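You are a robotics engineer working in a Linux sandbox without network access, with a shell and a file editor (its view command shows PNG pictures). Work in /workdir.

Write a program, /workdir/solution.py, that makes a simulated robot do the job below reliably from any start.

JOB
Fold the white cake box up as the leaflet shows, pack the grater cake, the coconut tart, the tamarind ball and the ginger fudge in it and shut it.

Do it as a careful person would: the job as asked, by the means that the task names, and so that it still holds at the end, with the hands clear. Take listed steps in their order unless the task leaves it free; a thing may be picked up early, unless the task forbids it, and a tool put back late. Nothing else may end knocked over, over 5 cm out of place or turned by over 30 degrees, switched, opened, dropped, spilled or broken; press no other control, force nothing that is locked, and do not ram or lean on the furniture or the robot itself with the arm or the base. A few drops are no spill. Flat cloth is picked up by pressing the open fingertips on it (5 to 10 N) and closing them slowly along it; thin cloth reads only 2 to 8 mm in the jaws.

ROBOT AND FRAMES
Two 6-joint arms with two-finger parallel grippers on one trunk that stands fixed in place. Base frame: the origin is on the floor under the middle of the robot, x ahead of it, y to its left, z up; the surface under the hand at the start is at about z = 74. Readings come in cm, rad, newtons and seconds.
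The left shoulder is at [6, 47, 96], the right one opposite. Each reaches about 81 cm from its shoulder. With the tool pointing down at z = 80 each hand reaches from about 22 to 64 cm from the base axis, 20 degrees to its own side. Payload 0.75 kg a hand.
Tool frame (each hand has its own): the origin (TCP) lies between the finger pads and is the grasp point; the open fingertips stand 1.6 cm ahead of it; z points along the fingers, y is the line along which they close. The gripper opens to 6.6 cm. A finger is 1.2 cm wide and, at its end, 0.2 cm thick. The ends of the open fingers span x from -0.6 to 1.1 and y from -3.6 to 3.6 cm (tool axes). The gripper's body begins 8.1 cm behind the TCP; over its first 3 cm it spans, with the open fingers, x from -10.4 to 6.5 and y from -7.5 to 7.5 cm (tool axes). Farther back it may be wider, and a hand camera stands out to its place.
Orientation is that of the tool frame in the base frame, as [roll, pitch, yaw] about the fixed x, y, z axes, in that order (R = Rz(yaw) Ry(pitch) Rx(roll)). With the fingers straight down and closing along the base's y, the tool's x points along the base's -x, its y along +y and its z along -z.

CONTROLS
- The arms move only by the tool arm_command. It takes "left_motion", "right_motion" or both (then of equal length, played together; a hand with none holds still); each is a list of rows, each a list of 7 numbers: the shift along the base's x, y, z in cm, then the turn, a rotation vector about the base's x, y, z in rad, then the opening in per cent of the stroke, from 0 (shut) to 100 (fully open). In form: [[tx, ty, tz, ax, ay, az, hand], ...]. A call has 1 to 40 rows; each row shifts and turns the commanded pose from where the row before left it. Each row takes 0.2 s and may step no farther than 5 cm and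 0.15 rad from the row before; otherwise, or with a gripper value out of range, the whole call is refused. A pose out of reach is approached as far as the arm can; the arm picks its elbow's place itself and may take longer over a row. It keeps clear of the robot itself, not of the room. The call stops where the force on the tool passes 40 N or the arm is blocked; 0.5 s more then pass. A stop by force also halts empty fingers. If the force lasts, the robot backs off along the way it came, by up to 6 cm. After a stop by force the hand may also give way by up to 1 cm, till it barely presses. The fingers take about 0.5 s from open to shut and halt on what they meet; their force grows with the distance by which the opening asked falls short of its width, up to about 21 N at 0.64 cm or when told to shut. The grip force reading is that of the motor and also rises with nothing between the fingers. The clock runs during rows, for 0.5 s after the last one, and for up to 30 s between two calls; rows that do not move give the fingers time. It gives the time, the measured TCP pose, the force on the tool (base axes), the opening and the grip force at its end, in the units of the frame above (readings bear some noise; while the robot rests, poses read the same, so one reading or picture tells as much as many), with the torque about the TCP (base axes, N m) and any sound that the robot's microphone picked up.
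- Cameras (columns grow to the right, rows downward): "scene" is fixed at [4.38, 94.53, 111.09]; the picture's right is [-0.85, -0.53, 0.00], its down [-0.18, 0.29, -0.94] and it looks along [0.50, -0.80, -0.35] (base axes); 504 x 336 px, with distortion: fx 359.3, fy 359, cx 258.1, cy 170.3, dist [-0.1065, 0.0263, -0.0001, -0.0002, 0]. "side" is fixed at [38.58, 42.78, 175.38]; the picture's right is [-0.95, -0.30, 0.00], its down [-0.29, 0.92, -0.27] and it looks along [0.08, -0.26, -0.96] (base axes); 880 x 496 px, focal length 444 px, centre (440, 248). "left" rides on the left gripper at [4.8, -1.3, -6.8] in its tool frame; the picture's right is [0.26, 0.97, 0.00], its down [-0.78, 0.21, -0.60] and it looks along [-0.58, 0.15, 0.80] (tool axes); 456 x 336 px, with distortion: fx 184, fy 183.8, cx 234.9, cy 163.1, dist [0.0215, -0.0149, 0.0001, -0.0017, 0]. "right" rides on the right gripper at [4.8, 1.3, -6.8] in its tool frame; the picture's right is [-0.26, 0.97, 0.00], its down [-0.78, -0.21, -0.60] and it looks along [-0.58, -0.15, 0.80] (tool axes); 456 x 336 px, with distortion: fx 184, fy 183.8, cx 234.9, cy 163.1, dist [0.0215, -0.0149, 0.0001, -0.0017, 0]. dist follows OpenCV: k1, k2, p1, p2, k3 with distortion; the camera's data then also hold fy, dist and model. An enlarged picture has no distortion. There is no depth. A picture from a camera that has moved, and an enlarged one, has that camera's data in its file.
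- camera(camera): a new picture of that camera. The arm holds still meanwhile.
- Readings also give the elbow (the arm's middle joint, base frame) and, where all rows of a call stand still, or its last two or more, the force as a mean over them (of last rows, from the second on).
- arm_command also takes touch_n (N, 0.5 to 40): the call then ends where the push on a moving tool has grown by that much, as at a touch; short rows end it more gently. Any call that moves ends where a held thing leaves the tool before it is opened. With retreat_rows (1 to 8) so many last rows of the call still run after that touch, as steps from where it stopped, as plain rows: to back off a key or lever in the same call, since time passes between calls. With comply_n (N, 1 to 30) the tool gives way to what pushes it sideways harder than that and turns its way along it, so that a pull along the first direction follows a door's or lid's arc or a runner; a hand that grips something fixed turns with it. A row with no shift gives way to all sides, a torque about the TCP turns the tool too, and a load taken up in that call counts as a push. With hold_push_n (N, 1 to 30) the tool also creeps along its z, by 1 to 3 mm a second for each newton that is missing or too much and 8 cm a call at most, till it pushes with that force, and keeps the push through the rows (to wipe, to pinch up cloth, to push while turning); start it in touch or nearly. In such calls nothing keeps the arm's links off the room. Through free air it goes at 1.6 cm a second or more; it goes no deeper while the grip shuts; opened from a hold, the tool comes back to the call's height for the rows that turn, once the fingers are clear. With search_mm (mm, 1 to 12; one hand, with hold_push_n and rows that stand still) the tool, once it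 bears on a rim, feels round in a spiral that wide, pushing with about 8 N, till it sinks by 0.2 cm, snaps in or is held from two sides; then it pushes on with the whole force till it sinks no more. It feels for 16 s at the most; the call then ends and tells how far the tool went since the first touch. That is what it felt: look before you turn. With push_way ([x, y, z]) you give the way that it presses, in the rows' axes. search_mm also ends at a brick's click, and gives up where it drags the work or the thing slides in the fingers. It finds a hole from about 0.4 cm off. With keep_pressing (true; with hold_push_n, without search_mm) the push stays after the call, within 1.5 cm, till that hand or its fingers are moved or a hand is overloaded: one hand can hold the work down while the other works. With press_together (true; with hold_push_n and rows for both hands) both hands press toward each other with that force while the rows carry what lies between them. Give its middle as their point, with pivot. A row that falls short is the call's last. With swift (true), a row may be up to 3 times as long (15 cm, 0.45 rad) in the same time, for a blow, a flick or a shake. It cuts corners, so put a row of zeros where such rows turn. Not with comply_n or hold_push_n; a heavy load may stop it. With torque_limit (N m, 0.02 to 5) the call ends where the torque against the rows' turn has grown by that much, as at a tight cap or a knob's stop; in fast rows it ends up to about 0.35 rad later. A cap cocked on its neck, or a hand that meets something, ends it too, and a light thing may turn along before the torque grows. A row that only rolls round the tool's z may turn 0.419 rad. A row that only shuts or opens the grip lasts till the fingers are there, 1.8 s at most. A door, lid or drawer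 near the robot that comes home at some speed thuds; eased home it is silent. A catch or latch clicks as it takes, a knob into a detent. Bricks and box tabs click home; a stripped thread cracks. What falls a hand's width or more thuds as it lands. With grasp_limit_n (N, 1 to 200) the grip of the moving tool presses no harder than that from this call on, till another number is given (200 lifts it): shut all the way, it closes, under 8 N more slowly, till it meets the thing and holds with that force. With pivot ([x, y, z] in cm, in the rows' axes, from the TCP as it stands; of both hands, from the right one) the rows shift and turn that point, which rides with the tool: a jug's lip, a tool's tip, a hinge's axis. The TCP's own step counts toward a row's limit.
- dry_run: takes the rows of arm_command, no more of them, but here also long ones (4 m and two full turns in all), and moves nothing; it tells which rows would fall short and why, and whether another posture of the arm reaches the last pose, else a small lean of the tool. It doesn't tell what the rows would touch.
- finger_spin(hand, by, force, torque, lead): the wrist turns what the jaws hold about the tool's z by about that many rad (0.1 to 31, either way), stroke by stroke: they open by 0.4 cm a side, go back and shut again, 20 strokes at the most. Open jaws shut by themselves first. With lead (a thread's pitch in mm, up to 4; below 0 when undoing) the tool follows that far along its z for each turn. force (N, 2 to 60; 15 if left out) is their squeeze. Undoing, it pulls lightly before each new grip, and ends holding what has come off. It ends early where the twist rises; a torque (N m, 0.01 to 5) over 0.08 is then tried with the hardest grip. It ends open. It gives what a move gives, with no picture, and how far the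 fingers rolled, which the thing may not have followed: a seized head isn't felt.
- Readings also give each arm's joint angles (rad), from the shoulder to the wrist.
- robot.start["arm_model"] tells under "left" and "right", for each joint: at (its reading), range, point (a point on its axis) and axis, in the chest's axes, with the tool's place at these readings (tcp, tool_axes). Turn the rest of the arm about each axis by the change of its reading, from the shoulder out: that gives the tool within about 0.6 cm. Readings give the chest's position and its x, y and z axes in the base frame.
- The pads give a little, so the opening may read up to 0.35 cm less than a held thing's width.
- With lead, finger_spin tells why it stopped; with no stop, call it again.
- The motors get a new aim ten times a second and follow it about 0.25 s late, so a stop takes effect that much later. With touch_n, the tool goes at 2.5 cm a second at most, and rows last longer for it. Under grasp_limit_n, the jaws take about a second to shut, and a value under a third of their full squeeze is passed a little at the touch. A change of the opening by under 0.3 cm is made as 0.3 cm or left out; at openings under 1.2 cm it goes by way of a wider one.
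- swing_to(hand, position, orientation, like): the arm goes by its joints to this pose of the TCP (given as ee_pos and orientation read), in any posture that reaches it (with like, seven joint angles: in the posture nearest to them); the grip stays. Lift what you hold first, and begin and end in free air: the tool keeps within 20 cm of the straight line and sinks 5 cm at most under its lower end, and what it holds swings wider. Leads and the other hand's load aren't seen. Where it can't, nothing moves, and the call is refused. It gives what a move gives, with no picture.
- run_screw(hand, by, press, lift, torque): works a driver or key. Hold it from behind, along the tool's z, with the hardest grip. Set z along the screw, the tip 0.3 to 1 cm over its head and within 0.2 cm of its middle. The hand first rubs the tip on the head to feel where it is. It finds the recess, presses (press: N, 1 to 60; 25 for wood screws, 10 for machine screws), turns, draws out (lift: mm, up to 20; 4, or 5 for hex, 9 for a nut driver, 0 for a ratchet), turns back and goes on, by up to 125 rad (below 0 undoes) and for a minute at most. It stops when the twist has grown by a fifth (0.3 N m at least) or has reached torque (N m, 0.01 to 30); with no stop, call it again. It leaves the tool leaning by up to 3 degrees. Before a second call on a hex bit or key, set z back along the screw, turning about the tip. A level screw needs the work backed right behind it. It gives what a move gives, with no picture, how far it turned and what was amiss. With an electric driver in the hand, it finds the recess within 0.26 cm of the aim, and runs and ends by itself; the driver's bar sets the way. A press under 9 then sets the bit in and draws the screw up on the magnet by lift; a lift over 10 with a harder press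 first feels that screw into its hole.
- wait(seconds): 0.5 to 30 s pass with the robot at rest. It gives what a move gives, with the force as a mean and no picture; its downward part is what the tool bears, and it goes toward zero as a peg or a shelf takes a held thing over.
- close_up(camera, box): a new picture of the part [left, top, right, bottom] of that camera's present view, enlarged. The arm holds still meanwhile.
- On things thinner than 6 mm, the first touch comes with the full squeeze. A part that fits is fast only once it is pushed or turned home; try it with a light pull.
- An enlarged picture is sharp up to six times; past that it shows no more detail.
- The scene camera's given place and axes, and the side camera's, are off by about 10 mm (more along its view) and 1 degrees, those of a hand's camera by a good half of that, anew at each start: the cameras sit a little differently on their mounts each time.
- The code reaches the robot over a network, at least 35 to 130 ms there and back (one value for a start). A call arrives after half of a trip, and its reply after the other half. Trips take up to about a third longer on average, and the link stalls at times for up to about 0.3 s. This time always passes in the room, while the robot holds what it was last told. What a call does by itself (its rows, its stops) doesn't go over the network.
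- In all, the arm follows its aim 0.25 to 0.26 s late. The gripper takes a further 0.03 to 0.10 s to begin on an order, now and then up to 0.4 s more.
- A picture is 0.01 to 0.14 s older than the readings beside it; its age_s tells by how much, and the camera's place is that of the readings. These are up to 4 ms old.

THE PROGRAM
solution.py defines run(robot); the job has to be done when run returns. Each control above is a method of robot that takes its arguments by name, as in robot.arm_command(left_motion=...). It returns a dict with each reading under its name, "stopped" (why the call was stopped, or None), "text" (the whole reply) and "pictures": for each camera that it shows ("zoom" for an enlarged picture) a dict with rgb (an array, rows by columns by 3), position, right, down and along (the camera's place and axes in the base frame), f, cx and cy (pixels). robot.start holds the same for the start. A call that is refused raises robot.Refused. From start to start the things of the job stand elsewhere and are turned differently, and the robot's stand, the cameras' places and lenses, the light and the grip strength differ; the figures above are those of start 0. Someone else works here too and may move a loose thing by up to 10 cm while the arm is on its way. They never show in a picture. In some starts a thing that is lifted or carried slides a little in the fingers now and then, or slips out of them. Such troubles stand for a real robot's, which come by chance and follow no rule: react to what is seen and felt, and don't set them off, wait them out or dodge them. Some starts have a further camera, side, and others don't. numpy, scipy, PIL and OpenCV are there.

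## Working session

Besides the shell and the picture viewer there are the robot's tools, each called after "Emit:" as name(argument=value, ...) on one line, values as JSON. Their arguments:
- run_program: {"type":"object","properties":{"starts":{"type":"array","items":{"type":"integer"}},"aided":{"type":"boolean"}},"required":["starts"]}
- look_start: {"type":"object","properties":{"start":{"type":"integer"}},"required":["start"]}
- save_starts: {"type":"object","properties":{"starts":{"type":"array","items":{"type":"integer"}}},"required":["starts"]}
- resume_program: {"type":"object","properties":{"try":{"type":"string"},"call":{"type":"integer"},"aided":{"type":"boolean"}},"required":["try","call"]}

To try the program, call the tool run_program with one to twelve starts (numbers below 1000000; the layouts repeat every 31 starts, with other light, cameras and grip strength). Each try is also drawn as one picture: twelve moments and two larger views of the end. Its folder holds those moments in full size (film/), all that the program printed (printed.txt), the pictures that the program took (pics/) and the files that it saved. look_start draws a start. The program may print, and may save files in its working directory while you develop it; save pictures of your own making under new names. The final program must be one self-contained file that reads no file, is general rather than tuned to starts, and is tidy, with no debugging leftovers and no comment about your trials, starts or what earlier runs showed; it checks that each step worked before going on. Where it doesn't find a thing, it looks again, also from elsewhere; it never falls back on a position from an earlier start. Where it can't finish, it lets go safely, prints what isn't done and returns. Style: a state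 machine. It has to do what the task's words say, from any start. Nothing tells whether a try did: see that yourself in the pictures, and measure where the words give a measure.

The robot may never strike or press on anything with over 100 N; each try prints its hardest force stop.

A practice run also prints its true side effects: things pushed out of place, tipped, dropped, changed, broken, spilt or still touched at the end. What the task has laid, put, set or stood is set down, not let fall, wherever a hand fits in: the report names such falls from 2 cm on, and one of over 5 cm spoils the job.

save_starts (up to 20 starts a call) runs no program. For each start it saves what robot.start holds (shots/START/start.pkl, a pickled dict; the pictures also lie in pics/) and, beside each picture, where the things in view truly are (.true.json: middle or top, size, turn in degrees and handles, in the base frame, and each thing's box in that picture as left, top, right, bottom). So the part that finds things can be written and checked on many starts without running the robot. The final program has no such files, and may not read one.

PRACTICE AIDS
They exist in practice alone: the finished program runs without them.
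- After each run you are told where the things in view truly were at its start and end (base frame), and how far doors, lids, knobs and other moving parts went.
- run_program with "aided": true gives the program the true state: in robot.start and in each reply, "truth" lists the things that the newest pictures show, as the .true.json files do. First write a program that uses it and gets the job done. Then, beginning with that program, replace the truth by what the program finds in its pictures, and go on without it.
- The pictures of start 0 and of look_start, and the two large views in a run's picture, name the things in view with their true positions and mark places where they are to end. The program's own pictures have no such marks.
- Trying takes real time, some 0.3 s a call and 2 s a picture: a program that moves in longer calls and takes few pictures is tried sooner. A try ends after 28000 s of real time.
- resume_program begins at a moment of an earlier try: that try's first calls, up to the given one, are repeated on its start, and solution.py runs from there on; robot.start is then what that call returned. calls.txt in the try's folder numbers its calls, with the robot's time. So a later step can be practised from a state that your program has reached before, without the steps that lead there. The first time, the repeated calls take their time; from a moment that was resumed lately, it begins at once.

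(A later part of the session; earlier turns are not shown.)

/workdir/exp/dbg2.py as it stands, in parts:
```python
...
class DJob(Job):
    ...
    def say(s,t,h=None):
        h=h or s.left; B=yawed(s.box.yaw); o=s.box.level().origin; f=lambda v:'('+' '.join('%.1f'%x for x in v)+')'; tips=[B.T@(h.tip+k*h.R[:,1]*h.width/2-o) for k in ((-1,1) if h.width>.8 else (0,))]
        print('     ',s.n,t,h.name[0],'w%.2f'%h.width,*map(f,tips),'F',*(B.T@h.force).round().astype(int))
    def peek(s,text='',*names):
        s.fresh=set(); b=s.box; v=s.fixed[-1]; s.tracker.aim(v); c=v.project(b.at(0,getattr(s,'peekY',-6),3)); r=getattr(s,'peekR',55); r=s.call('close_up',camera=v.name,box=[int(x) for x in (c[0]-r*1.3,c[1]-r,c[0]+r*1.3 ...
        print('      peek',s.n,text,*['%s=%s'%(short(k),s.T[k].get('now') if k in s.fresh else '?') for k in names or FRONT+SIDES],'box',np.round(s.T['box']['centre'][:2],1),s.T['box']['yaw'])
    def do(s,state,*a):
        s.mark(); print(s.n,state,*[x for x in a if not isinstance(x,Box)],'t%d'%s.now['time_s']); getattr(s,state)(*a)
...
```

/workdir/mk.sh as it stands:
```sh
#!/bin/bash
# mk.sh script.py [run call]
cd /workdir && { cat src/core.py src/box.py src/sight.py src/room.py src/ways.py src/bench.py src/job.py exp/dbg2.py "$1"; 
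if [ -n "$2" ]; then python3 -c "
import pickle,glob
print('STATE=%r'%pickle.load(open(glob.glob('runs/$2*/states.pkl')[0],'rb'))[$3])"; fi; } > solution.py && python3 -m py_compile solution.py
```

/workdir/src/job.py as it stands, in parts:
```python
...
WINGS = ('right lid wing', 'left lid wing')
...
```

```bash
cd /workdir; cat src/ways.py src/bench.py src/job.py; cat exp/s8.py
```

```text
# ---------------------------------------------------------------- ways of the hands

OUTER, MIDDLE, INNER = 1, 0, -1
BACK, LID = PANELS['back wall'][1][1], PANELS['lid'][1][1]
FRONT = ('front wall', 'wall top', 'inner wall')
OVERLAP = 1.8
SWAYS = (0, -10, 10, -20, 20, -30, 30)


class Section:
    """Hand poses in a cut across a crease. A point is (out from the crease, up); a lean tips the hand outward,
    a sway tips it along the crease, and a flip rolls it half round."""

    def __init__(self, point, axes, sway=0, flip=False):
        self.point, self.axes, self.sway, self.flip = point, axes, sway, flip

    def place(self, point):
        return self.point + self.axes @ [-point[0], 0, point[1]]

    def at(self, point, lean=0, opening=0, finger=OUTER, rows=1):
        """The pose that puts one fingertip, or the middle between both, at a point."""
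        (c, s), (cos, sin) = polar(lean), polar(self.sway)
        across = self.axes @ [c, 0, s]
        R = frame(self.axes @ [cos * s, sin, -cos * c], across) @ (FLIP if self.flip else np.eye(3))
        return self.place(point) + finger * across * opening / 2 - TIP * R[:, 2], R, opening, rows

    def pinch(self, angle, radius, opening=0, rows=1, height=CARD / 2):
        """The pose of fingers astride a panel folded by an angle, their tips at a radius from the crease."""
        return self.at(polar(angle, radius) + [0, height], 90 - angle, opening, MIDDLE, rows)

    def local(self, place):
        return ((place - self.point) @ self.axes)[::2] * [-1, 1]

    def where(self, hand, finger=OUTER):
        across = hand.R[:, 1] * np.sign(hand.R[:, 1] @ self.axes[:, 0])
        return self.local(hand.tip - finger * across * hand.width / 2)


def above(pose, height):
    return (pose[0] + height * UP, *pose[1:3])


def stay(rows):
    return None, None, None, rows


def swayed(sways=SWAYS, cost=.003):
    return {(sway, flip): abs(sway) * cost for sway in sways for flip in (False, True)}


def pointing(spot, heading, lean, flip, opening=0.):
    """Both fingertips level at a spot, the fingers pointing down and toward a heading."""
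    return Section(spot, yawed(heading - 90), lean, flip).at((0, 0), 0, opening, MIDDLE)


def press_way(spot, heading, lean, flip):
    pose = pointing(spot, heading, lean, flip)
    return [above(pose, 7), above(pose, 1.2), pose]


def slide_way(spot, goal, *variant):
    pose = pointing(spot, *variant)
    return [above(pose, 8), above(pose, 1), pointing(goal, *variant)]


def lid_way(box, sway, flip):
    """Up to the far edge of the flat lid with the open fingers, and round with that edge."""
    cut, length = Section(*box.crease('lid'), sway, flip), DEPTH['lid'] + DEPTH['lid flap']
    return [cut.at(point, 20, STROKE) for point in ((length + 1, 7), (length + .8, .3), polar(58, length))]


def front_way(box, sway, flip):
    """Under the raised front edge of the blank, and shut on it."""
    edge = box.at(-4, -18.87, CARD / 2, 'inner wall')
    cut, height = Section(np.r_[edge[:2], TABLE], yawed(box.yaw + 90), sway, flip), edge[2] - TABLE
    z = max(.7, height - 2.6)
    out = .5 - (height - z) * np.tan(np.radians(40))
    return [cut.at((out + 2.5, z + 4), 40, STROKE), cut.at((out + 2.5, z), 40, STROKE), cut.at((out, z), 40, STROKE),
            cut.at((out - .4, z + 1), 40, 0, rows=8), cut.at((out, z + 10), 40, 0)]


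def catch_way(box, down, name, top, along, sway, end_sway, flip):
    """Astride a panel's raised edge, shut on it, and round with it about its crease, which by then lies as in `down`."""
    angle, depth, radius = box.folds[name], DEPTH[name], DEPTH[name] - OVERLAP
    cut, lean = Section(*box.crease(name, along), sway, flip), np.clip(75 - angle, 10, 25)
    back = polar(90 - lean)
    under = polar(angle, depth) + [0, CARD / 2] + polar(-lean, np.interp(angle, (20, 60), (.6, 1.5))) - (depth - radius + .2) * back
    under += back * max(0, TABLE + .5 - cut.place(under)[2]) / back[1]
    way = [cut.at(point, lean, STROKE) for point in (under + 6 * back + [.7, 0], under + [.7, 0], under)]
    way.append(cut.pinch(90 - lean, radius, rows=12))
    for a in np.linspace(86, top, 7):
        way.append(Section(*down.crease(name, along), np.interp(a, (70, 105), (sway, end_sway)), flip).pinch(a, radius, height=.3))
    return way


def ear_way(box, name, top, sway, end_sway, flip):
    """Astride a standing ear from above, shut on it, round about its upright crease and back to square."""
    side, end = np.sign(PANELS[name][3][1])
    corner, angle = box.at(side * 8.15, end * 8.33, CARD / 2), box.folds[name]
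    slant = np.clip(88 - box.folds[PANELS[name][0]], 0, 10)
    up = box.axes @ np.insert(polar(90 - slant) * [side, 1], 1, 0)

    def pose(a, height, opening, rows=1):
        along, (c, s) = spin(up * np.radians(a) * side * end) @ box.axes[:, 1] * end, polar(np.interp(a, (20, 90), (sway, end_sway)))
        R = frame(s * along - c * up, np.cross(up, along)) @ (FLIP if flip else np.eye(3))
        return corner + up * height + along * np.interp(a, (30, 120), (4., 4.4)) - TIP * R[:, 2], R, opening, rows
    wide = np.interp(angle, (70, 100), (4.5, 3))
    way = [pose(angle, 9, wide), pose(angle, 2.9, wide), pose(angle, 2.9, 0, 6)]
    return way + [pose(a, 2.9, 0, 2) for a in (*np.linspace(angle, top, 11)[1:], *np.linspace(top, 95, 4)[1:])]


def carry_way(box, goal, along, sway, flip):
    """Astride the left side wall, shut on it, and on with it to a new stand."""
    here, there = (Section(*b.crease('left side', along), sway, flip) for b in (box, goal))
    angle = np.clip(box.folds['left side'], 80, 95)
    return [here.pinch(angle, 9, 4.5), here.pinch(angle, 2.3, 4.5), here.pinch(angle, 2.3, rows=6), there.pinch(angle, 2.3, rows=10)]


def scoop_way(box, sway, flip):
    """Under the edge of the flat front with the open fingers, up with it, and back."""
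    cut, length = Section(*box.crease('front wall'), sway, flip), 10.2
    points = [(length + 1.7, 7), (length + 1.7, .4)] + [polar(a, length) - polar(48, .9) for a in (9, 15, 25, 35, 47)]
    points += [polar(58, 9), polar(73, 8.4), polar(88, 7.8), polar(98, 7.5), (8, 6.5), (12, 11.5)]
    return [cut.at(point, 42, 6.5, rows=2) for point in points]


def roll_way(box, sway, flip):
    """Astride the inner wall, shut on it, up with the front wall and on over the top."""
    cut, hold = Section(*box.crease('front wall'), sway, flip), 2.8
    point = cut.local(box.at(0, PANELS['inner wall'][1][1] - hold, CARD / 2, 'inner wall'))
    finger = np.clip(sum(box.folds[name] for name in FRONT), 68, 135)
    way = [cut.at(point + polar(finger, d), 90 - finger, w, MIDDLE, n) for d, w, n in ((7, 5, 1), (0, 5, 1), (0, 0, 8))]
    for wall, inner in ((60, 78), (74, 90), (84, 104), (92, 118), (98, 131), (102, 143), (104, 154)):
        point = polar(wall, DEPTH['front wall']) + polar(inner, DEPTH['wall top'] + hold) + [0, CARD / 2]
        way.append(cut.at(point, 90 - max(inner, finger), 0, MIDDLE, 2))
    return way


def hand_over_way(cut, pinched):
    """From the pinch on the rolled-over inner wall: the outer finger keeps it down while the other comes out from under it."""
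    hinge = pinched - polar(154, 2.8)
    return [cut.at(hinge + polar(angle, 2.8) + [0, .4], lean, opening, OUTER, 3) for angle, lean, opening in
            ((163, -50, 1.2), (170, -30, 3), (176, -10, 4.2), (180, 14, 4.2), (180, 14, 0), (180, 0, 0))]


def tuck_way(cut, out):
    """The inner finger stays on the inner wall, the outer one steps over the front wall, and both go down astride."""
    way = [cut.at((out, z), lean, opening, INNER, 3) for z, lean, opening in ((5.6, -32, 0), (5.6, -32, 5.5), (5.5, -15, 5.5), (5.5, 18, 5.5))]
    return way + [cut.at((.2, z), lean, opening, OUTER, 5) for z, lean, opening in ((3.7, 22, 3.6), (3.4, 14, 3), (2.9, 4, 2.6), (2.2, 0, 3), (1, 0, 3))]


def rock_way(cut, leans):
    """Shut on the doubled front wall and rock, which lifts the tabs over the base and then pulls them into their slots."""
    return [(*cut.at((.25, 1), lean, 1.)[:2], 0, 6) for lean in leans]


# ---------------------------------------------------------------- looking and reaching

class Bench(Rig):
    """The robot with its eyes on the box, and the moves that many steps share."""
    GAZE = unit([-.36, 0, .93])

    def __init__(self, robot):
        super().__init__(robot)
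        self.tracker = Tracker({hand.name: hand.kin for hand in self.hands})
        self.first = [self.view(name, picture) for name, picture in robot.start['pictures'].items()]
        self.fixed = [view for view in self.first if view.joints is None]
        self.busy, self.lifted = set(), False

    box = property(lambda self: self.tracker.box)
    headroom = property(lambda self: max(self.box.corners()[:, 2].max() - TABLE + 4, 9))

    def view(self, name, picture):
        hand = next((hand for hand in self.hands if hand.name == name), None)
        return self.tracker.aim(View(name, picture, hand.joints, hand in getattr(self, 'busy', ())) if hand else View(name, picture))

    def photo(self, name):
        return self.view(name, self.call('camera', camera=name)['pictures'][name])

    def close_ups(self, points):
        """Enlarged pictures from the fixed cameras of the space round some points."""
        views = []
        for view in self.fixed:
            pixels = self.tracker.aim(view).project(points[:, None] + np.r_[np.eye(3), -np.eye(3)] * 4).reshape(-1, 2)
            low, high = np.clip(pixels.min(0), 0, view.size - 40), np.clip(pixels.max(0), 40, view.size)
            reply = self.call('close_up', camera=view.name, box=[int(x) for x in (*low, *np.maximum(high, low + 40))])
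            views.append(self.view(view.name, reply['pictures']['zoom']))
        return views

    def expect(self, box=None, **doubts):
        self.tracker.expect(box, lift=1.5 * self.lifted, **doubts)

    def look(self, *hands):
        """Bring the estimate of the box up to date; by default every hand that is near it takes a picture."""
        self.expect()
        corners = self.box.corners()
        hands = hands or [hand for hand in self.hands if np.linalg.norm(corners - hand.p, axis=1).min() < 25]
        views = self.close_ups(corners) + [self.photo(hand.name) for hand in hands]
        if not self.tracker.update(views):
            raise Setback('the box is not where it was')
        return views

    def viewpoints(self, hand, target, distance):
        """Poses, with their joints, from which a hand's camera looks at a target."""
        other = self.right if hand is self.left else self.left
        for lean, heading, roll in product((5, 22, 40), range(0, 360, 40), range(0, 360, 40)):
            R = yawed(heading) @ spin([0, -np.radians(lean), 0]) @ yawed(roll - heading) @ HANGING
            p = target - distance * R @ self.GAZE
            q = hand.kin.posture(p, R)
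            apart = min(np.linalg.norm((p - k * R[:, 2] - other.p + k * other.R[:, 2])[:2]) for k in (0, 15))
            if hand.kin.margin(q, p, R) > .2 and abs(q[3]) < 1.4 and abs(q[5]) < 2.2 and p[2] > TABLE + 10 and apart > 20:
                yield (p, R, STROKE), q

    def watch(self, hand, target, distance, worth):
        """Fly to the viewpoint of a target that is worth most."""
        choices = list(self.viewpoints(hand, target, distance))
        if not choices:
            return False
        hand.fly(max(choices, key=lambda choice: worth(*choice))[0], self.headroom)
        return True

    def withdraw(self, hand):
        """Take a hand up and out of the other one's way."""
        self.busy.discard(hand)
        place = np.array([36., -18., 96.] if hand is self.right else [34., 36., 98.])
        place[2] = max(place[2], TABLE + self.headroom) if self.box else 100
        hand.fly((place, HANGING, STROKE), self.headroom if self.box else 26)

    def approach(self, hand, way, variants):
        """Choose the best variant of way(box, ...), fly to its start, and lay it out anew on a look from there."""
        for _ in range(3):
            score, variant = hand.kin.best(partial(way, self.box), variants)
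            if score < -.35:
                raise Setback('no way for the %s arm' % hand.name)
            start = way(self.box, *variant)[0]
            hand.fly(start, self.headroom)
            self.look()
            poses = way(self.box, *variant)
            if np.linalg.norm(poses[0][0] - start[0]) < 2.5:
                hand.reach(poses[0], .6)
                return poses, variant
        raise Setback('the box keeps moving')

    @staticmethod
    def presses(hand, spot, headings=(0, -40, 40, -80, 80), leans=(0, 10, 20, 28, 35, 42)):
        """Variants (heading, lean, flip) for pressing on a spot, leaning about the way from the shoulder."""
        d = spot - hand.kin.shoulder
        return {(np.degrees(np.arctan2(d[1], d[0])) + turn, lean, flip): lean * .002 + abs(turn) * .0003
                for turn in headings for lean in leans for flip in (False, True)}

    def hold_down(self, hand, panel, x, y, force, variants=None):
        """Press on a panel with shut fingertips, and keep pressing."""
        def way(box, *variant):
            return press_way(box.at(x, y, CARD, panel), *variant)
        poses, _ = self.approach(hand, way, variants or self.presses(hand, self.box.at(x, y)))
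        hand.reach(poses[1], .3)
        hand.press(force, 8 + int(4 * (poses[2][0][2] - TABLE - TIP)), keep_pressing=True)
        self.busy.add(hand)

    def lift_off(self, hand, height=9):
        self.busy.discard(hand)
        hand.shift(height * UP)

    def slide(self, hand, poses, force):
        """Set the fingertips on a flat thing and slide it over the table."""
        hand.reach(poses[1], .4)
        hand.press(force, 6)
        p, R = poses[2][:2]
        for _ in range(3):
            rest = np.linalg.norm((p - hand.p)[:2])
            if rest > .4:
                hand.push([(np.r_[p[:2], hand.p[2]], R, None, int(rest / 1.2) + 2)], force)
        hand.shift(9 * UP)


# ---------------------------------------------------------------- the job

SIDES = ('right side', 'left side')
BACK_EARS, FRONT_EARS = ('left back ear', 'right back ear'), ('right front ear', 'left front ear')
WINGS = ('right lid wing', 'left lid wing')


class Job(Bench):
    """The state machine: decide() names the state that serves the first goal not yet met, and each state checks itself."""

    def __init__(self, robot):
        super().__init__(robot)
        self.done, self.tray, self.home, self.sweets, self.grasp = set(), None, None, {}, None

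    # ------------------------------------------------------------ getting ready

    def find_blank(self):
        views, self.first = self.first, None
        if not views:
            self.withdraw(self.right)
            for y in (18, 36):
                self.left.fly((np.array([40., y + 8 * np.random.rand(), 104]), yawed(np.random.uniform(-30, 30)) @ HANGING, STROKE), 28)
                views = (views or []) + [self.photo('left')]
            views += [self.photo(view.name) for view in self.fixed]
        if self.tracker.find_blank(views) and self.tracker.share > .72:
            self.room.find_leaflet(views)
            self.room.find_table(views)
            if self.room.foot is not None:
                self.done.add('found')

    def calibrate(self, hand, spots):
        """Learn the errors of an arm's joints from pictures of the blank in unlike postures."""
        used = [hand.q]
        for x, y, distance in spots:
            def worth(pose, q):
                return min(np.linalg.norm((q - other) * [1, 1, 1, 1, 1, .4]) for other in used) - .25 * np.abs(q - hand.q).max()
            if self.watch(hand, self.box.at(x, y), distance, worth):
                used.append(hand.q)
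                self.tracker.expect(slide=.05, turn=.1, bend=0)
                view = self.photo(hand.name)
                if not self.tracker.update([view]):
                    self.look(hand)

    def learn_left(self):
        self.withdraw(self.right)
        self.look()
        self.calibrate(self.left, ((0, 6, 24), (0, -8, 17), (0, 22, 17), (0, 2, 15), (0, 12, 20), (0, -4, 22)))
        self.done.add('left learnt')

    def learn_right(self):
        self.withdraw(self.left)
        self.calibrate(self.right, ((0, -12, 26), (0, -12, 17), (0, -8, 21), (0, -15, 15), (0, -10, 18)))
        self.withdraw(self.right)
        self.done.add('right learnt')

    def misplacement(self, goal):
        return np.linalg.norm(goal.origin - self.box.origin), wrapped(goal.yaw - self.box.yaw)

    def place_blank(self):
        """Draw the flat blank, by one end at a time, to where both hands reach it."""
        goal = self.stand(1)
        front, back = (goal.at(0, y) - self.box.at(0, y) for y in (-16.5, 31.8))
        y, other = (-16.5, 31.8) if np.linalg.norm(front) / .8 > abs(back @ goal.axes[:, 0]) / 2 else (31.8, -16.5)

        def way(box, *variant):
            return slide_way(box.at(0, y, CARD), goal.at(0, y, CARD), *variant)
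        poses, _ = self.approach(self.left, way, self.presses(self.left, self.box.at(0, y)))
        self.slide(self.left, poses, 5)
        self.expect(self.box.drawn(y, goal.at(0, y)), slide=1.5, turn=4)
        self.look()

    def stand(self, phase):
        return self.box.stood(*{1: (42.5, 22.5, 8), 2: (39, 20, -12), 3: (36.5, 11, -12)}[phase])

    def lift_lid(self):
        """Bend the lid up a little, so that pressing on it will raise the front of the blank."""
        left, length = self.left, DEPTH['lid'] + DEPTH['lid flap']
        self.hold_down(self.right, 'inner wall', 0, -16.5, 13)
        poses, _ = self.approach(left, lid_way, swayed((0, -10, 10), .01))
        cut = Section(*self.box.crease('lid'))
        left.reach(poses[1])
        left.press(3, 6)
        left.push([(left.p + cut.axes @ [2.3, 0, 0], None, None, 12)], 1.5)
        angles = (0, 4, 9, 16, 25, 35, 47, 58)
        for a, b in zip(angles, angles[1:]):
            step = cut.place(polar(b, length)) - cut.place(polar(a, length))
            left.push([(left.p + step, None, None, 5)], 4, cut.point - cut.place(polar((a + b) / 2)))
        left.move([(left.p + cut.axes @ [-6, 0, -4], None, None, 5), (left.p + cut.axes @ [-10, 0, -3], None, None)])
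        self.expect(slide=.6, turn=2, folds={'lid': (14, 10), 'lid flap': (2, 5)})
        self.withdraw(self.right)
        self.look()

    def take_front(self):
        """Press the lid down so that the front rises, and take its edge with the right hand."""
        left, right = self.left, self.right
        self.hold_down(left, 'lid', 0, 25, 5)
        self.lifted, rise = True, self.box.folds['lid']
        tipped = self.box.folded({'lid': 0}).tipped('lid', rise * .35)
        self.expect(tipped, slide=.5, folds={'lid': (rise * .55, 4), 'back wall': (-2, 3)})
        self.look()
        poses, _ = self.approach(right, front_way, swayed())
        right.reach(poses[1], .3)
        right.reach(poses[2], .3)
        right.move(poses[3:4])
        self.busy = {right}
        left.shift(10 * UP)
        self.expect(self.box.level(), slide=.6, turn=2, folds={'lid': (10, 5), 'front wall': (5, 5), 'wall top': (11, 8), 'inner wall': (18, 10)})
        if right.width < .1:
            raise Setback('the front edge was missed')
        self.look()
        self.grasp = self.box.axes.T @ (right.tip - self.box.origin)

    holding_front = property(lambda self: self.right in self.busy and .08 < self.right.width < 1.2 and self.grasp is not None)

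    def front_at(self, box, rows, lean=0.):
        """The right hand's pose that holds the front edge of a box."""
        R = spin(box.axes[:, 0] * np.radians(lean)) @ self.right.R
        return box.at(*self.grasp) - TIP * R[:, 2], R, None, rows

    def ramp(self):
        """Raise the front of the blank till the edges of the sides stand clear of the table."""
        flat = self.box.level().folded({'lid': 0, 'back wall': 0})
        ramp = flat.tipped('lid', 17)
        self.right.move([self.front_at(ramp, 9)])
        self.lifted = True
        self.expect(ramp, slide=1, turn=2, folds={'lid': (16, 5), 'back wall': (0, 4), 'wall top': (6, 5), 'inner wall': (21, 5)}, bend=3)
        self.look()

    def turn_up(self, name, alongs, top, on_table):
        """Catch a panel's raised edge between the left fingers and roll it up about its crease."""
        left, right = self.left, self.right

        def flat(box):
            return box.level().folded({'lid': 0, 'back wall': 0}) if on_table else box

        def way(box, *variant):
            return catch_way(box, flat(box), name, top, *variant)
        variants = {(along, sway, end, flip): .02 * k + abs(sway) * .002 + abs(sway - end) * .003 + abs(end) * .001
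                    for k, along in enumerate(alongs) for sway, flip in swayed() for end in {sway, 0}}
        poses, _ = self.approach(left, way, variants)
        left.move(poses[1:2])
        left.reach(poses[2])
        left.move(poses[3:4])
        down = flat(self.box)
        self.move({left: [(*poses[4][:3], 10)], **({right: [self.front_at(down, 10)]} if self.lifted else {})})
        self.lifted = False
        if on_table:
            left.push(poses[5:], 4)
            self.crease(20, 12)
        else:
            left.move(poses[5:] + [stay(5)])
        left.move(poses[9:4:-1])
        left.let_go(3.5, 10)
        ears = {ear: (-12, 5) for ear in PANELS if PANELS[ear][0] == name}
        held = {'wall top': (12, 5), 'inner wall': (32, 5), **ears} if name in SIDES else {}
        self.expect(down, slide=.7, turn=2, bend=2, folds={name: (.6 * top, 28), 'lid': (8, 6), 'back wall': (0, 3), **held})
        self.look()

    def raise_side(self, name):
        if self.box.folds[name] < 35:
            self.ramp()
        self.turn_up(name, (-2, -.5), 143, True)

    def crease(self, force, seconds):
        """Bear down on what the left hand has folded over, so that it will spring back less."""
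        with suppress(Setback):
            self.left.press(force, 25, keep_pressing=True)
            self.call('wait', seconds=seconds)
            self.left.press(3, 8)

    def turn_ear(self, name):
        left = self.left

        def way(box, *variant):
            return ear_way(box, name, 163, *variant)
        variants = {(sway, end, flip): (abs(sway) + abs(sway - end) + abs(end)) * .002
                    for sway, end, flip in product((0, 15, -15), (0, 15, -15), (False, True))}
        poses, _ = self.approach(left, way, variants)
        left.reach(poses[1], .25)
        left.move(poses[2:13] + [stay(8)])
        left.move(poses[13:])
        left.shift(-.7 * UP, rows=3)
        left.let_go(3, 8)
        self.expect(slide=.5, turn=2, bend=2, folds={name: (80, 28)})
        self.look()

    def soften_back(self):
        """Bend the back crease once, since a fresh one is stiffer than the lid's and would not rise before it."""
        left, right = self.left, self.right
        self.hold_down(left, 'back wall', 0, 12.4, 10, {(self.box.yaw - 90 + turn, lean, flip): abs(turn) * .003 + abs(lean - 20) * .003
                                                        for turn in (0, -20, 20) for lean in (12, 20, 28) for flip in (False, True)})
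        flat = self.box
        arc = [self.front_at(flat.tipped('back wall', angle), 2, angle / 6) for angle in np.linspace(0, 48, 8)]
        arc = [pose for pose in arc if right.kin.margin(right.kin.posture(*pose[:2]), *pose[:2]) > 0]
        right.move(arc[1:] + [stay(5)])
        right.move(arc[-2::-1])
        left.shift(10 * UP)
        self.busy.discard(left)
        self.done.add('back softened')
        self.expect(slide=.7, turn=2, bend=3, folds={'back wall': (8, 7), 'lid': (8, 6)})
        self.look()

    def release_front(self):
        self.right.let_go(4, 5)
        self.grasp = None
        self.withdraw(self.right)
        self.expect(slide=.5, turn=2, folds={'wall top': (6, 6), 'inner wall': (12, 10)})
        self.look()

    # ------------------------------------------------------------ the front

    def carry(self, goal):
        """Slide the box to a new stand by its left side."""
        left = self.left

        def way(box, *variant):
            return carry_way(box, goal, *variant)
        variants = {(along, sway, flip): abs(along - 3) * .01 + abs(sway) * .003 for along in (3, 0) for sway, flip in swayed(SWAYS[:5])}
        poses, _ = self.approach(left, way, variants)
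        left.reach(poses[1], .3)
        left.move(poses[2:])
        left.reach(poses[3], .3)
        left.let_go(3.5, 8)
        self.expect(self.box.stood(*goal.origin[:2], goal.yaw), slide=1, turn=4, bend=2)
        self.look()

    def stand_off(self):
        """Bring the left hand over the lid, where it leaves the front to the right hand."""
        self.busy.discard(self.left)
        self.left.fly((self.box.at(0, 14, self.headroom + 7), self.left.R, STROKE), self.headroom)

    def turn_front_ear(self, name):
        """Turn an ear in while the right hand keeps the front wall flat under it."""
        side, yaw = np.sign(PANELS[name][3][1][0]), self.box.yaw
        self.stand_off()
        variants = {(yaw + 88 - 12 * side + turn, lean, flip): abs(turn) * .003 + abs(lean - 38) * .01 + .05 * flip
                    for turn in (0, -15, 15) for lean in (32, 38, 44) for flip in (False, True)}
        self.hold_down(self.right, 'front wall', -5.7 if side > 0 else 6.7, -12.8, 8, variants)
        self.turn_ear(name)
        self.stand_off()
        self.busy.discard(self.right)
        self.right.shift(8 * UP)

    def lift_front(self):
        """Scoop up the flat front with the right hand while the left one holds the base."""
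        right = self.right
        self.hold_down(self.left, 'base', 0, 4.5, 12, self.presses(self.left, self.box.at(0, 4.5), leans=(10, 20, 28)))
        poses, _ = self.approach(right, scoop_way, swayed())
        right.reach(poses[1], .3)
        right.press(3, 6)
        right.push([(right.p + self.box.axes @ [0, 2.4, 0], None, None, 10)], 1.5)
        right.move(poses[2:-2] + [stay(8)])
        right.move(poses[-2:])
        self.busy.clear()
        self.left.shift(12 * UP)
        self.withdraw(right)
        self.expect(slide=.5, turn=2, folds={'front wall': (45, 15), 'wall top': (8, 10), 'inner wall': (10, 12)})
        self.look()

    def roll_front(self):
        """Raise the front wall, roll its top and the inner wall over the ears and click the tabs home."""
        left = self.left
        poses, variant = self.approach(left, roll_way, swayed(SWAYS[:5]))
        left.reach(poses[1], .3)
        left.move(poses[2:5])
        left.push(poses[5:], 4)
        self.busy, cut = {left}, Section(*self.box.crease('front wall'), *variant)
        left.move(hand_over_way(cut, cut.where(left, MIDDLE)))
        self.expect(self.box.stood(*self.box.at(0, 1.9)[:2], self.box.yaw), slide=1, turn=3,
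                    folds={'front wall': (78, 8), 'wall top': (62, 10), 'inner wall': (35, 15)})
        self.look()
        cut = Section(*self.box.crease('front wall'), *variant)
        poses = tuck_way(cut, cut.where(left, INNER)[0])
        for part in (poses[:4], poses[4:5], poses[5:7], poses[7:]):
            left.move(part)
        self.clicks = 0
        for _ in range(3):
            left.move(rock_way(cut, (0, 11)))
            left.push(rock_way(cut, (0, -14)), 6)
            if self.clicks >= 2:
                break
        left.move([(None, None, 3.5, 3), (left.p + 8 * UP, None, None, 3)])
        self.busy.clear()
        self.expect(slide=.7, turn=2, folds={'front wall': (88, 15), 'wall top': (80, 4), 'inner wall': (99, 4)})
        self.look()

    def seat_front(self):
        """Press on the rolled wall's top, so that its tabs sit fully in their slots."""
        self.hold_down(self.left, 'wall top', 0, -13.95, 15, {(self.box.yaw - 90, 0, flip): 0 for flip in (False, True)})
        self.lift_off(self.left)
        self.expect(slide=.3, folds={'wall top': (88, 1), 'inner wall': (91, 1)})
def script(j):
    left=j.left; j.peekY=22; j.peekR=60
    j.expect(slide=.3, folds={'wall top': (88, 1), 'inner wall': (91, 1)})
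    j.do('carry',j.stand(3)); j.stand_off()
    j.do('hold_down',j.right,'base',0,-1,11)
    c=j.crease
    def crease(*a):
        j.say('before'); j.peek('',*WINGS,'lid flap'); c(*a); j.say('after'); j.peek('',*WINGS,'lid flap')
    j.crease=crease
    for name,alongs in (('right lid wing',(24,22)),('left lid wing',(24,22)),('lid flap',(0,-3,3))):
        j.do('turn_up',name,alongs,146,True)
```

```bash
cd /workdir; cat exp/dbg2.py; cat tools/out.sh tools/pk.py; ls runs | tail -5; ls runs/156*/; tail -30 runs/156*/printed.txt
```

```text
import pickle,time,base64,zlib,traceback
np.set_printoptions(precision=2,suppress=True,linewidth=200)
_out=open('out.txt','w')
def print(*a):
    _out.write(' '.join(str(x) for x in a)+'\n'); _out.flush()
short=lambda k:k.replace('left ','L').replace('right ','R').replace('front','f').replace('back','b').replace(' ','').replace('lidwing','wing').replace('lidflap','flap').replace('innerwall','inner').replace('walltop','top')
class DJob(Job):
    def __init__(s,robot):
        s.T={}; s.n=0; s.shown={}; s.fresh=set(); s.looks=[]; s.saved={}; s.tag=''
        if 'STATE' in globals():
            st=pickle.loads(zlib.decompress(base64.b64decode(STATE))); now=dict(robot.start); robot.start.update(st['start']); robot.start['pictures']={}
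            Job.__init__(s,robot); s.now=now; s.restore(st)
        else:
            s.start0={k:robot.start[k] for k in ('arm_model','chest position')}
            s.pics0={k:{**v,'rgb':np.full_like(v['rgb'],128)} for k,v in robot.start['pictures'].items() if k in ('scene','side')}
            Job.__init__(s,robot)
        s.note(robot.start)
    verbose=''
    KEEP=('done','tray','home','sweets','lifted','grasp','n','T','start0','pics0','tries','stands','packed')
    def mark(s):
        t=s.tracker; b=t.box
        st=dict(start=s.start0,own={k:getattr(s,k) for k in s.KEEP if hasattr(s,k)},box=b and (b.origin,b.axes,b.folds),errors=t.errors,P=t.P.astype('f4'),room=dict(vars(s.room)),busy=[h.name for h in s.busy],hands=[(h.opening,h.sense) for h in s.hands])
        s.saved[s.n]=base64.b64encode(zlib.compress(pickle.dumps(st))).decode(); pickle.dump(s.saved,open('states.pkl','wb'))
    def restore(s,st):
        vars(s).update(st['own']); t=s.tracker; t.box=Box(*st['box']); t.errors=st['errors']; t.P=st['P'].astype(float)+1e-7*np.eye(t.SIZE); vars(s.room).update(st['room']); s.busy={getattr(s,n) for n in st['busy']}
        for h,(o,se) in zip(s.hands,st['hands']): h.opening,h.sense,h.kin.errors=o,se,t.errors[t.ARM[h.name]:][:6]
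        s.fixed=[s.view(k,v) for k,v in s.pics0.items()]; s.first=None
    def note(s,r):
        for t in r.get('truth',[]):
            n=t['name'].replace('white cake box','box').replace('box ',''); s.T[n]=t; s.fresh.add(n)
    def call(s,control,**a):
        r=Job.call(s,control,**a); s.n+=1; s.note(r)
        if s.verbose and control=='arm_command':
            for h in s.hands:
                if h.name+'_motion' in a and h.name[0] in s.verbose: s.say('',h)
        for l in r['text'].split('\n'):
            if 'out of reach' in l: print('  !',s.n,l[:5],l[55:170]); break
            if 'heard' in l or 'click' in l or 'thud' in l: print('  !',s.n,l[:100])
        return r
    def view(s,name,picture):
        v=Job.view(s,name,picture); v.picture=picture; return v
    def look(s,*hands):
        s.fresh=set(); t0=time.process_time(); s.expect(slide=0,turn=0,bend=0); t=s.tracker; before=dict(n=s.n,box=(t.box.origin,t.box.axes,t.box.folds),errors=t.errors.copy(),P=t.P.copy(),lifted=s.lifted)
        update=t.update
        def spy(views):
            before.update(P=t.P.copy(),views=[(v.name,{**v.picture,'rgb':cv2.imencode('.jpg',v.picture['rgb'],[1,97])[1]},v.joints,v.slack) for v in views],T={k:s.T[k] for k in s.fresh}); s.looks.append(before); return update(views)
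        t.update=spy
        try: return Job.look(s,*hands)
        finally: t.update=update; s.report('%.1fs'%(time.process_time()-t0))
    def report(s,text=''):
        b=s.box; T=s.T.get('box'); o=[]
        for k in NAMES[1:]:
            e=b.folds[k]; tr=s.T[k].get('now') if k in s.fresh else None; key=e if tr is None else tr
            if abs(key-s.shown.get(k,0))>4 or (tr is not None and abs(e-tr)>7): o.append('%s=%.0f/%s'%(short(k),e,'?' if tr is None else round(tr))); s.shown[k]=key
        d='' if 'box' not in s.fresh else 'd%s %.0f'%((b.at(0,0,.15)-T['centre']).round(1),wrapped(b.yaw-T['yaw']))
        print('  ',s.n,'%.2f'%s.tracker.share,text,'(%.1f %.1f %.0f)'%(*b.origin[:2],b.yaw),d,*o)
    def approach(s,hand,way,variants):
        poses,v=Job.approach(s,hand,way,variants); m=hand.kin.follow(hand.q,poses)[1]
        print('     ',hand.name[0],np.round(np.array(v,float)).astype(int).tolist(),'m%.2f'%m); return poses,v
    def say(s,t,h=None):
        h=h or s.left; B=yawed(s.box.yaw); o=s.box.level().origin; f=lambda v:'('+' '.join('%.1f'%x for x in v)+')'; tips=[B.T@(h.tip+k*h.R[:,1]*h.width/2-o) for k in ((-1,1) if h.width>.8 else (0,))]
        print('     ',s.n,t,h.name[0],'w%.2f'%h.width,*map(f,tips),'F',*(B.T@h.force).round().astype(int))
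    def peek(s,text='',*names):
        s.fresh=set(); b=s.box; v=s.fixed[-1]; s.tracker.aim(v); c=v.project(b.at(0,getattr(s,'peekY',-6),3)); r=getattr(s,'peekR',55); r=s.call('close_up',camera=v.name,box=[int(x) for x in (c[0]-r*1.3,c[1]-r,c[0]+r*1.3,c[1]+r)])
        print('      peek',s.n,text,*['%s=%s'%(short(k),s.T[k].get('now') if k in s.fresh else '?') for k in names or FRONT+SIDES],'box',np.round(s.T['box']['centre'][:2],1),s.T['box']['yaw'])
    def do(s,state,*a):
        s.mark(); print(s.n,state,*[x for x in a if not isinstance(x,Box)],'t%d'%s.now['time_s']); getattr(s,state)(*a)
    def finish(s):
        s.mark(); print('END',s.n); pickle.dump(s.looks,open('looks.pkl','wb'))
def run(robot):
    j=DJob(robot)
    try: script(j)
    except Exception as e: print('EXC',j.n,traceback.format_exc()[-500:])
    j.finish()
#!/bin/bash
cat $(ls -d /workdir/runs/* | tail -${1:-1} | head -1)/out.txt
import sys,glob,cv2,numpy as np,os
run=sorted(glob.glob('/workdir/runs/*'))[-1] if sys.argv[1]=='last' else glob.glob('/workdir/runs/%s_*'%sys.argv[1])[0]
pat=sys.argv[2]; cols=int(sys.argv[3]); w=int(sys.argv[4]); fs=sorted(glob.glob(run+'/pics/*%s*.png'%pat))
fs=eval('fs[%s]'%sys.argv[5]) if len(sys.argv)>5 else fs
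ims=[]
for f in fs:
    i=cv2.imread(f); i=cv2.resize(i,(w,int(w*.75)),interpolation=cv2.INTER_AREA); cv2.putText(i,os.path.basename(f)[:-4],(3,14),0,.45,(0,0,255),1); ims.append(i)
ims+=[ims[0]*0]*(-len(ims)%cols)
cv2.imwrite('/workdir/view/a.png',np.vstack([np.hstack(ims[i:i+cols]) for i in range(0,len(ims),cols)]))
152_start0
153_start0
154_start0
155_start0
156_start0
calls.txt
film
film.png
looks.pkl
out.txt
pics
printed.txt
solution.py
states.pkl
```

```bash
cd /workdir; cat src/room.py; grep -n "def \|^class " src/sight.py
```

```text
# ---------------------------------------------------------------- leaflet, table, tray and sweets

TRAY, TRAY_FLOOR = np.array([18., 19., 1.2]), .4


def find_sheet(views, origin, yaw, corners, radius, turn):
    """Place and turn of a pale four-sided thing, given its corners in its own axes; and how well it fits, 0 to 1."""
    sides = np.roll(corners, -1, 0) - corners
    border = np.concatenate([corners + sides * k for k in np.linspace(.05, .95, 12)])
    inward = np.tile([unit(side) for side in np.roll(sides, -1, 0)], (12, 1))
    for step in (1.5, .3):
        points = np.r_[border + max(step, .5) * inward, border - max(step, .5) * inward] @ yawed(yaw).T + origin
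        signs = np.repeat([1., -1.], len(border))
        score, shift, by = search(views, lambda view: (points, signs), origin, radius, turn, step)
        origin, yaw, radius, turn = origin + shift, yaw + by, 1.8, 5.4
    return origin, yaw, score / (sum(view.sample(view.known, view.project(points)[None]).sum() for view in views) + 20)


class Room:
    """What the arms must keep off: the table, the robot's stand and the leaflet on its easel."""
    LEAFLET = np.array([[0, -21, 0], [0, 21, 0], [15.1, 21, 26.2], [15.1, -21, 26.2]])

    def __init__(self):
        self.foot, self.facing, self.corner = None, None, np.zeros(2)

    def find_leaflet(self, views):
        foot, yaw, fit = find_sheet(views, np.array([68., 33., TABLE]), 0, self.LEAFLET, 21, 27)
        if fit > .3:
            self.foot, self.facing = foot, yawed(yaw)

    def find_table(self, views):
        """Find the near edge and the right end of the table, where its green begins."""
        for axis, across, along in ((0, np.arange(10., 45), np.arange(-15., 50)), (1, np.arange(-48., -12), np.arange(36., 62))):
            cells = np.stack(np.meshgrid(across, along, TABLE), -1)[:, :, 0][..., [axis, 1 - axis, 2]]
            green = sum(view.sample(np.float32((view.colour[..., 1] - view.colour[..., 0] > .15) * view.known), view.project(cells))
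                        for view in views).sum(0)
            self.corner[axis] = across[3 + np.correlate(green, [-1, -1, -1, 0, 1, 1, 1]).argmax()]

    def inside(self, points):
        """How far points lie inside the table's near edge and its right end."""
        return (np.asarray(points)[..., :2] - self.corner).min()

    def off_leaflet(self, points):
        if self.foot is None:
            return np.inf
        x, y, z = ((points - self.foot) @ self.facing).T
        return np.maximum.reduce([z * .5 - x * .866, np.abs(y) - 21, z - 26.2]).min()

    def clearance(self, points):
        stand = np.maximum(points[:, 0] - 19, points[:, 2] - 86).min()
        return min((points[:, 2].min() - TABLE) / 3, stand / 8, self.off_leaflet(points) / 8)


def find_tray(views, near, yaw, radius, turn):
    corners = np.array([[-.5, -.5, 1], [.5, -.5, 1], [.5, .5, 1], [-.5, .5, 1]]) * TRAY
    return find_sheet(views, np.r_[near[:2], TABLE], yaw, corners, radius, turn)


def ring(*levels):
    angles = np.linspace(0, 2 * np.pi, 16, endpoint=False)
    return np.array([[r * np.cos(a), r * np.sin(a), z] for r, z in levels for a in angles])


def block(x, y, z):
    return np.array([[a * x / 2, b * y / 2, c * z] for a in (-1, 1) for b in (-1, 1) for c in (0, 1)])


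# name: (corners of its solid, log of red over green and of green over blue)
SWEETS = {'coconut tart': (ring((2.1, 0), (2.55, 1.3), (1.5, 2.1)), (.23, .3)),
          'grater cake': (block(4.2, 4.2, 2.2), (.45, -.17)),
          'ginger fudge': (block(5, 3, 2), (.39, .55)),
          'tamarind ball': (ring((.9, 0), (1.5, .6), (1.65, 1.3), (1.4, 2), (.6, 2.6)), (.23, .13))}


def blobs(view, room, floor):
    """Patches of warm colour on the table: mask, colour and rough place."""
    warmth = view.colour[..., :2] - view.colour[..., 1:]
    warm = np.uint8((warmth[..., 0] > .1) & (view.colour[..., 0] > -2.1))
    warm = cv2.morphologyEx(cv2.morphologyEx(warm, cv2.MORPH_CLOSE, np.ones((2, 2))), cv2.MORPH_OPEN, np.ones((4, 4)))
    count, parts, _, middles = cv2.connectedComponentsWithStats(warm)
    places = view.on_plane(middles, floor + 1.1) - 1.1 * UP
    return [(parts == k, np.median(warmth[parts == k], axis=0), places[k]) for k in range(1, count) if room.inside(places[k]) > 0]


def find_sweets(view, room, floor):
    """The sweets in a picture, standing at the height of a floor: name -> (overlap with its solid, place, yaw)."""
    found = {}
    for mask, colour, place in blobs(view, room, floor):
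        name = min(SWEETS, key=lambda name: np.linalg.norm(colour - SWEETS[name][1]))
        middle, solid = np.argwhere(mask).mean(0)[::-1], SWEETS[name][0]
        for yaw in range(0, 180, 4 if len(solid) == 8 else 180):
            for _ in range(3):
                hull = cv2.convexHull(np.float32(view.project(solid @ yawed(yaw).T + place)))
                m = cv2.moments(hull)
                seen, drawn = view.on_plane([middle, np.array([m['m10'], m['m01']]) / (m['m00'] + 1e-9)], floor + 1.1)
                place = place + seen - drawn
            drawn = cv2.fillConvexPoly(np.zeros(mask.shape, np.uint8), np.int32(hull * 8), 1, shift=3) > 0
            overlap = (drawn & mask).sum() / (drawn | mask).sum()
            if overlap > found.get(name, (.45,))[0]:
                found[name] = overlap, place, yaw
    return found
9:def sides_of(outline):
17:class Outline:
20:    def __init__(self, step=.9):
39:    def seen(self, box, eye):
65:class View:
68:    def __init__(self, name, picture, joints=None, loaded=False):
89:    def project(self, points):
93:    def on_plane(self, pixels, z):
97:    def sample(self, maps, pixels):
100:    def edges(self, box, reach):
106:    def evidence(self, box):
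115:    def cover(self, box):
123:    def silhouette(self, box):
131:class Edges:
134:    def __init__(self, view, reach, points, out, along, panel, rim):
150:    def peaks(self):
158:def twists(axes, point, slide=False):
165:def search(views, outline, origin, radius, turn, step=1.):
180:class Tracker:
187:    def __init__(self, arms):
192:    def loosen(self, index, sigma, anew):
197:    def expect(self, box=None, slide=.3, turn=1., lift=0., bend=1., folds=()):
210:    def doubt(self, name):
214:    def aim(self, view, errors=None, own=0):
224:    def state(self, x, views):
231:    def measure(self, x, views, reach):
251:    def anneal(self, x, views, information, window, stages):
270:    def scan(self, x, views, k, sigma):
281:    def fit(self, views, start=None):
304:    def accept(self, views, x, H):
310:    def search(self, views, box, *extent):
313:    def update(self, views):
324:    def find_blank(self, views):
```

```bash
cd /workdir; cat runs/156*/out.txt; tail -12 runs/156*/calls.txt | cut -c1-300; python3 tools/pk.py last zoom 3 420 -3:; cat tools/hist.py | head -20; ls runs/156*/film
```

```text
402 carry t540
   406 0.90 0.2s (39.9 22.9 -11) d[-0.4 -0.2  0. ] -0 fwall=89/89 top=87/88 inner=90/91 bwall=10/9 lid=10/? Lside=90/90 Lfear=91/90 Lbear=87/86 Rside=89/90 Rfear=91/90 Rbear=89/88
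      l [3, 0, 0] m0.35
   414 0.92 0.2s (36.4 11.1 -11) d[-0.5 -0.2  0. ] -0
415 hold_down <<run_path>.Hand object at 0x7f3f35becf50> base 0 -1 11 t558
   420 0.89 0.3s (36.4 11.1 -11) d[-0.5 -0.2  0.1] -0
      r [62, 28, 1] m0.24
425 turn_up right lid wing (24, 22) 146 True t568
   430 0.89 0.3s (36.8 11.6 -11) d[-0.4 -0.2  0. ] -0
      l [24, 20, 20, 0] m0.16
EXC 436 (x) for x in toward], **options)
    ~~~~~~~~~^^^^^^^^^^^^^^^^^^^^^^^^^^^^^^^^^^^^^^^^^^^^^^^^^^^^^^^^^^^^^^^^^^^^^^^^
  File "solution.py", line 206, in move
    self.rig.move({self: way}, **options)
    ~~~~~~~~~~~~~^^^^^^^^^^^^^^^^^^^^^^^^
  File "solution.py", line 279, in move
    raise Setback(reply['stopped'])
<run_path>.Setback: stopped in row 12 (left hand): the force on the tool passed its limit at 48 N (the readings are from after the stop); the commanded pose is now the measured one

END 436
425 568.4 s arm_command
426 576.0 s arm_command
427 576.0 s close_up
428 576.1 s close_up
429 576.3 s camera
430 576.4 s camera
431 577.5 s arm_command
432 578.6 s arm_command
433 579.6 s arm_command
434 583.1 s arm_command
435 585.6 s arm_command
436 588.9 s arm_command
import pickle,sys,glob
L=pickle.load(open(glob.glob('/workdir/runs/%s_*/looks.pkl'%sys.argv[1])[0],'rb'))
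names=sys.argv[2:]
for l in L: print(l['n'],*[l.get('T',{}).get(k,{}).get('now','?') for k in names],end=' | ')
00_491s.png
01_491s.png
02_518s.png
03_518s.png
04_518s.png
05_547s.png
06_547s.png
07_576s.png
08_576s.png
09_576s.png
10_589s.png
11_589s.png
```

View /workdir/runs/156_start0/film.png

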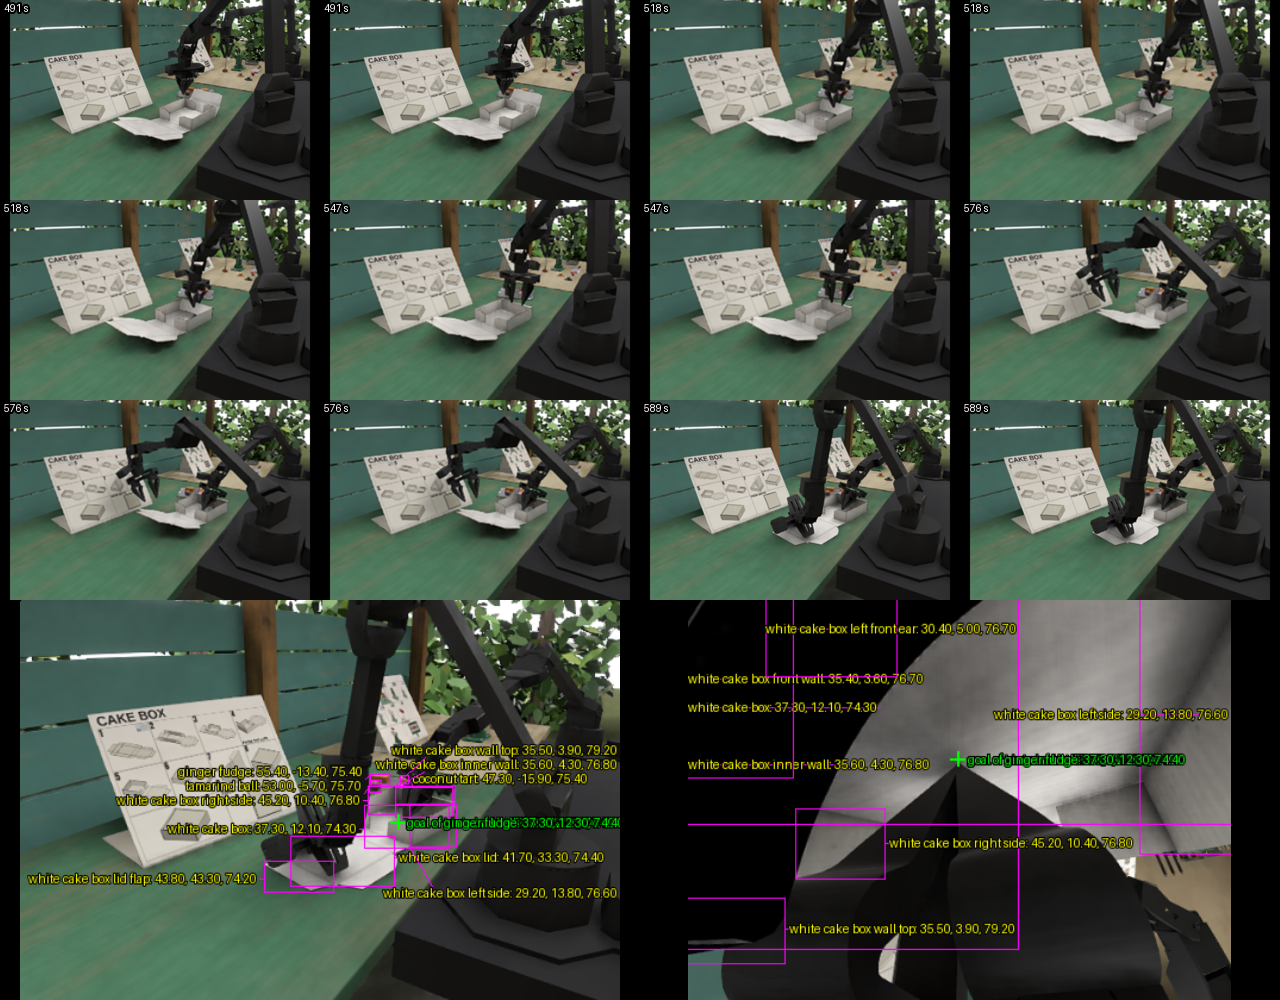

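```bash
cd /workdir; cat > exp/s9.py <<'E'
def script(j):
    left=j.left; j.peekY=22; j.peekR=60
    name='right lid wing'
    push=left.push
    def slow(way,force,*a,**k):
        for w in way:
            push([w],force,*a,**k); j.say('q%s hull %.1f'%(left.q.round(2),(left.p+left.kin.HULL@left.R.T)[:,2].min()-74)); j.peek('',*WINGS,'lid flap','lid','back wall')
    left.push=slow
    j.do('turn_up',name,(24,22),146,True)
E
./mk.sh exp/s9.py 156 425
```

```text
(no output)
```

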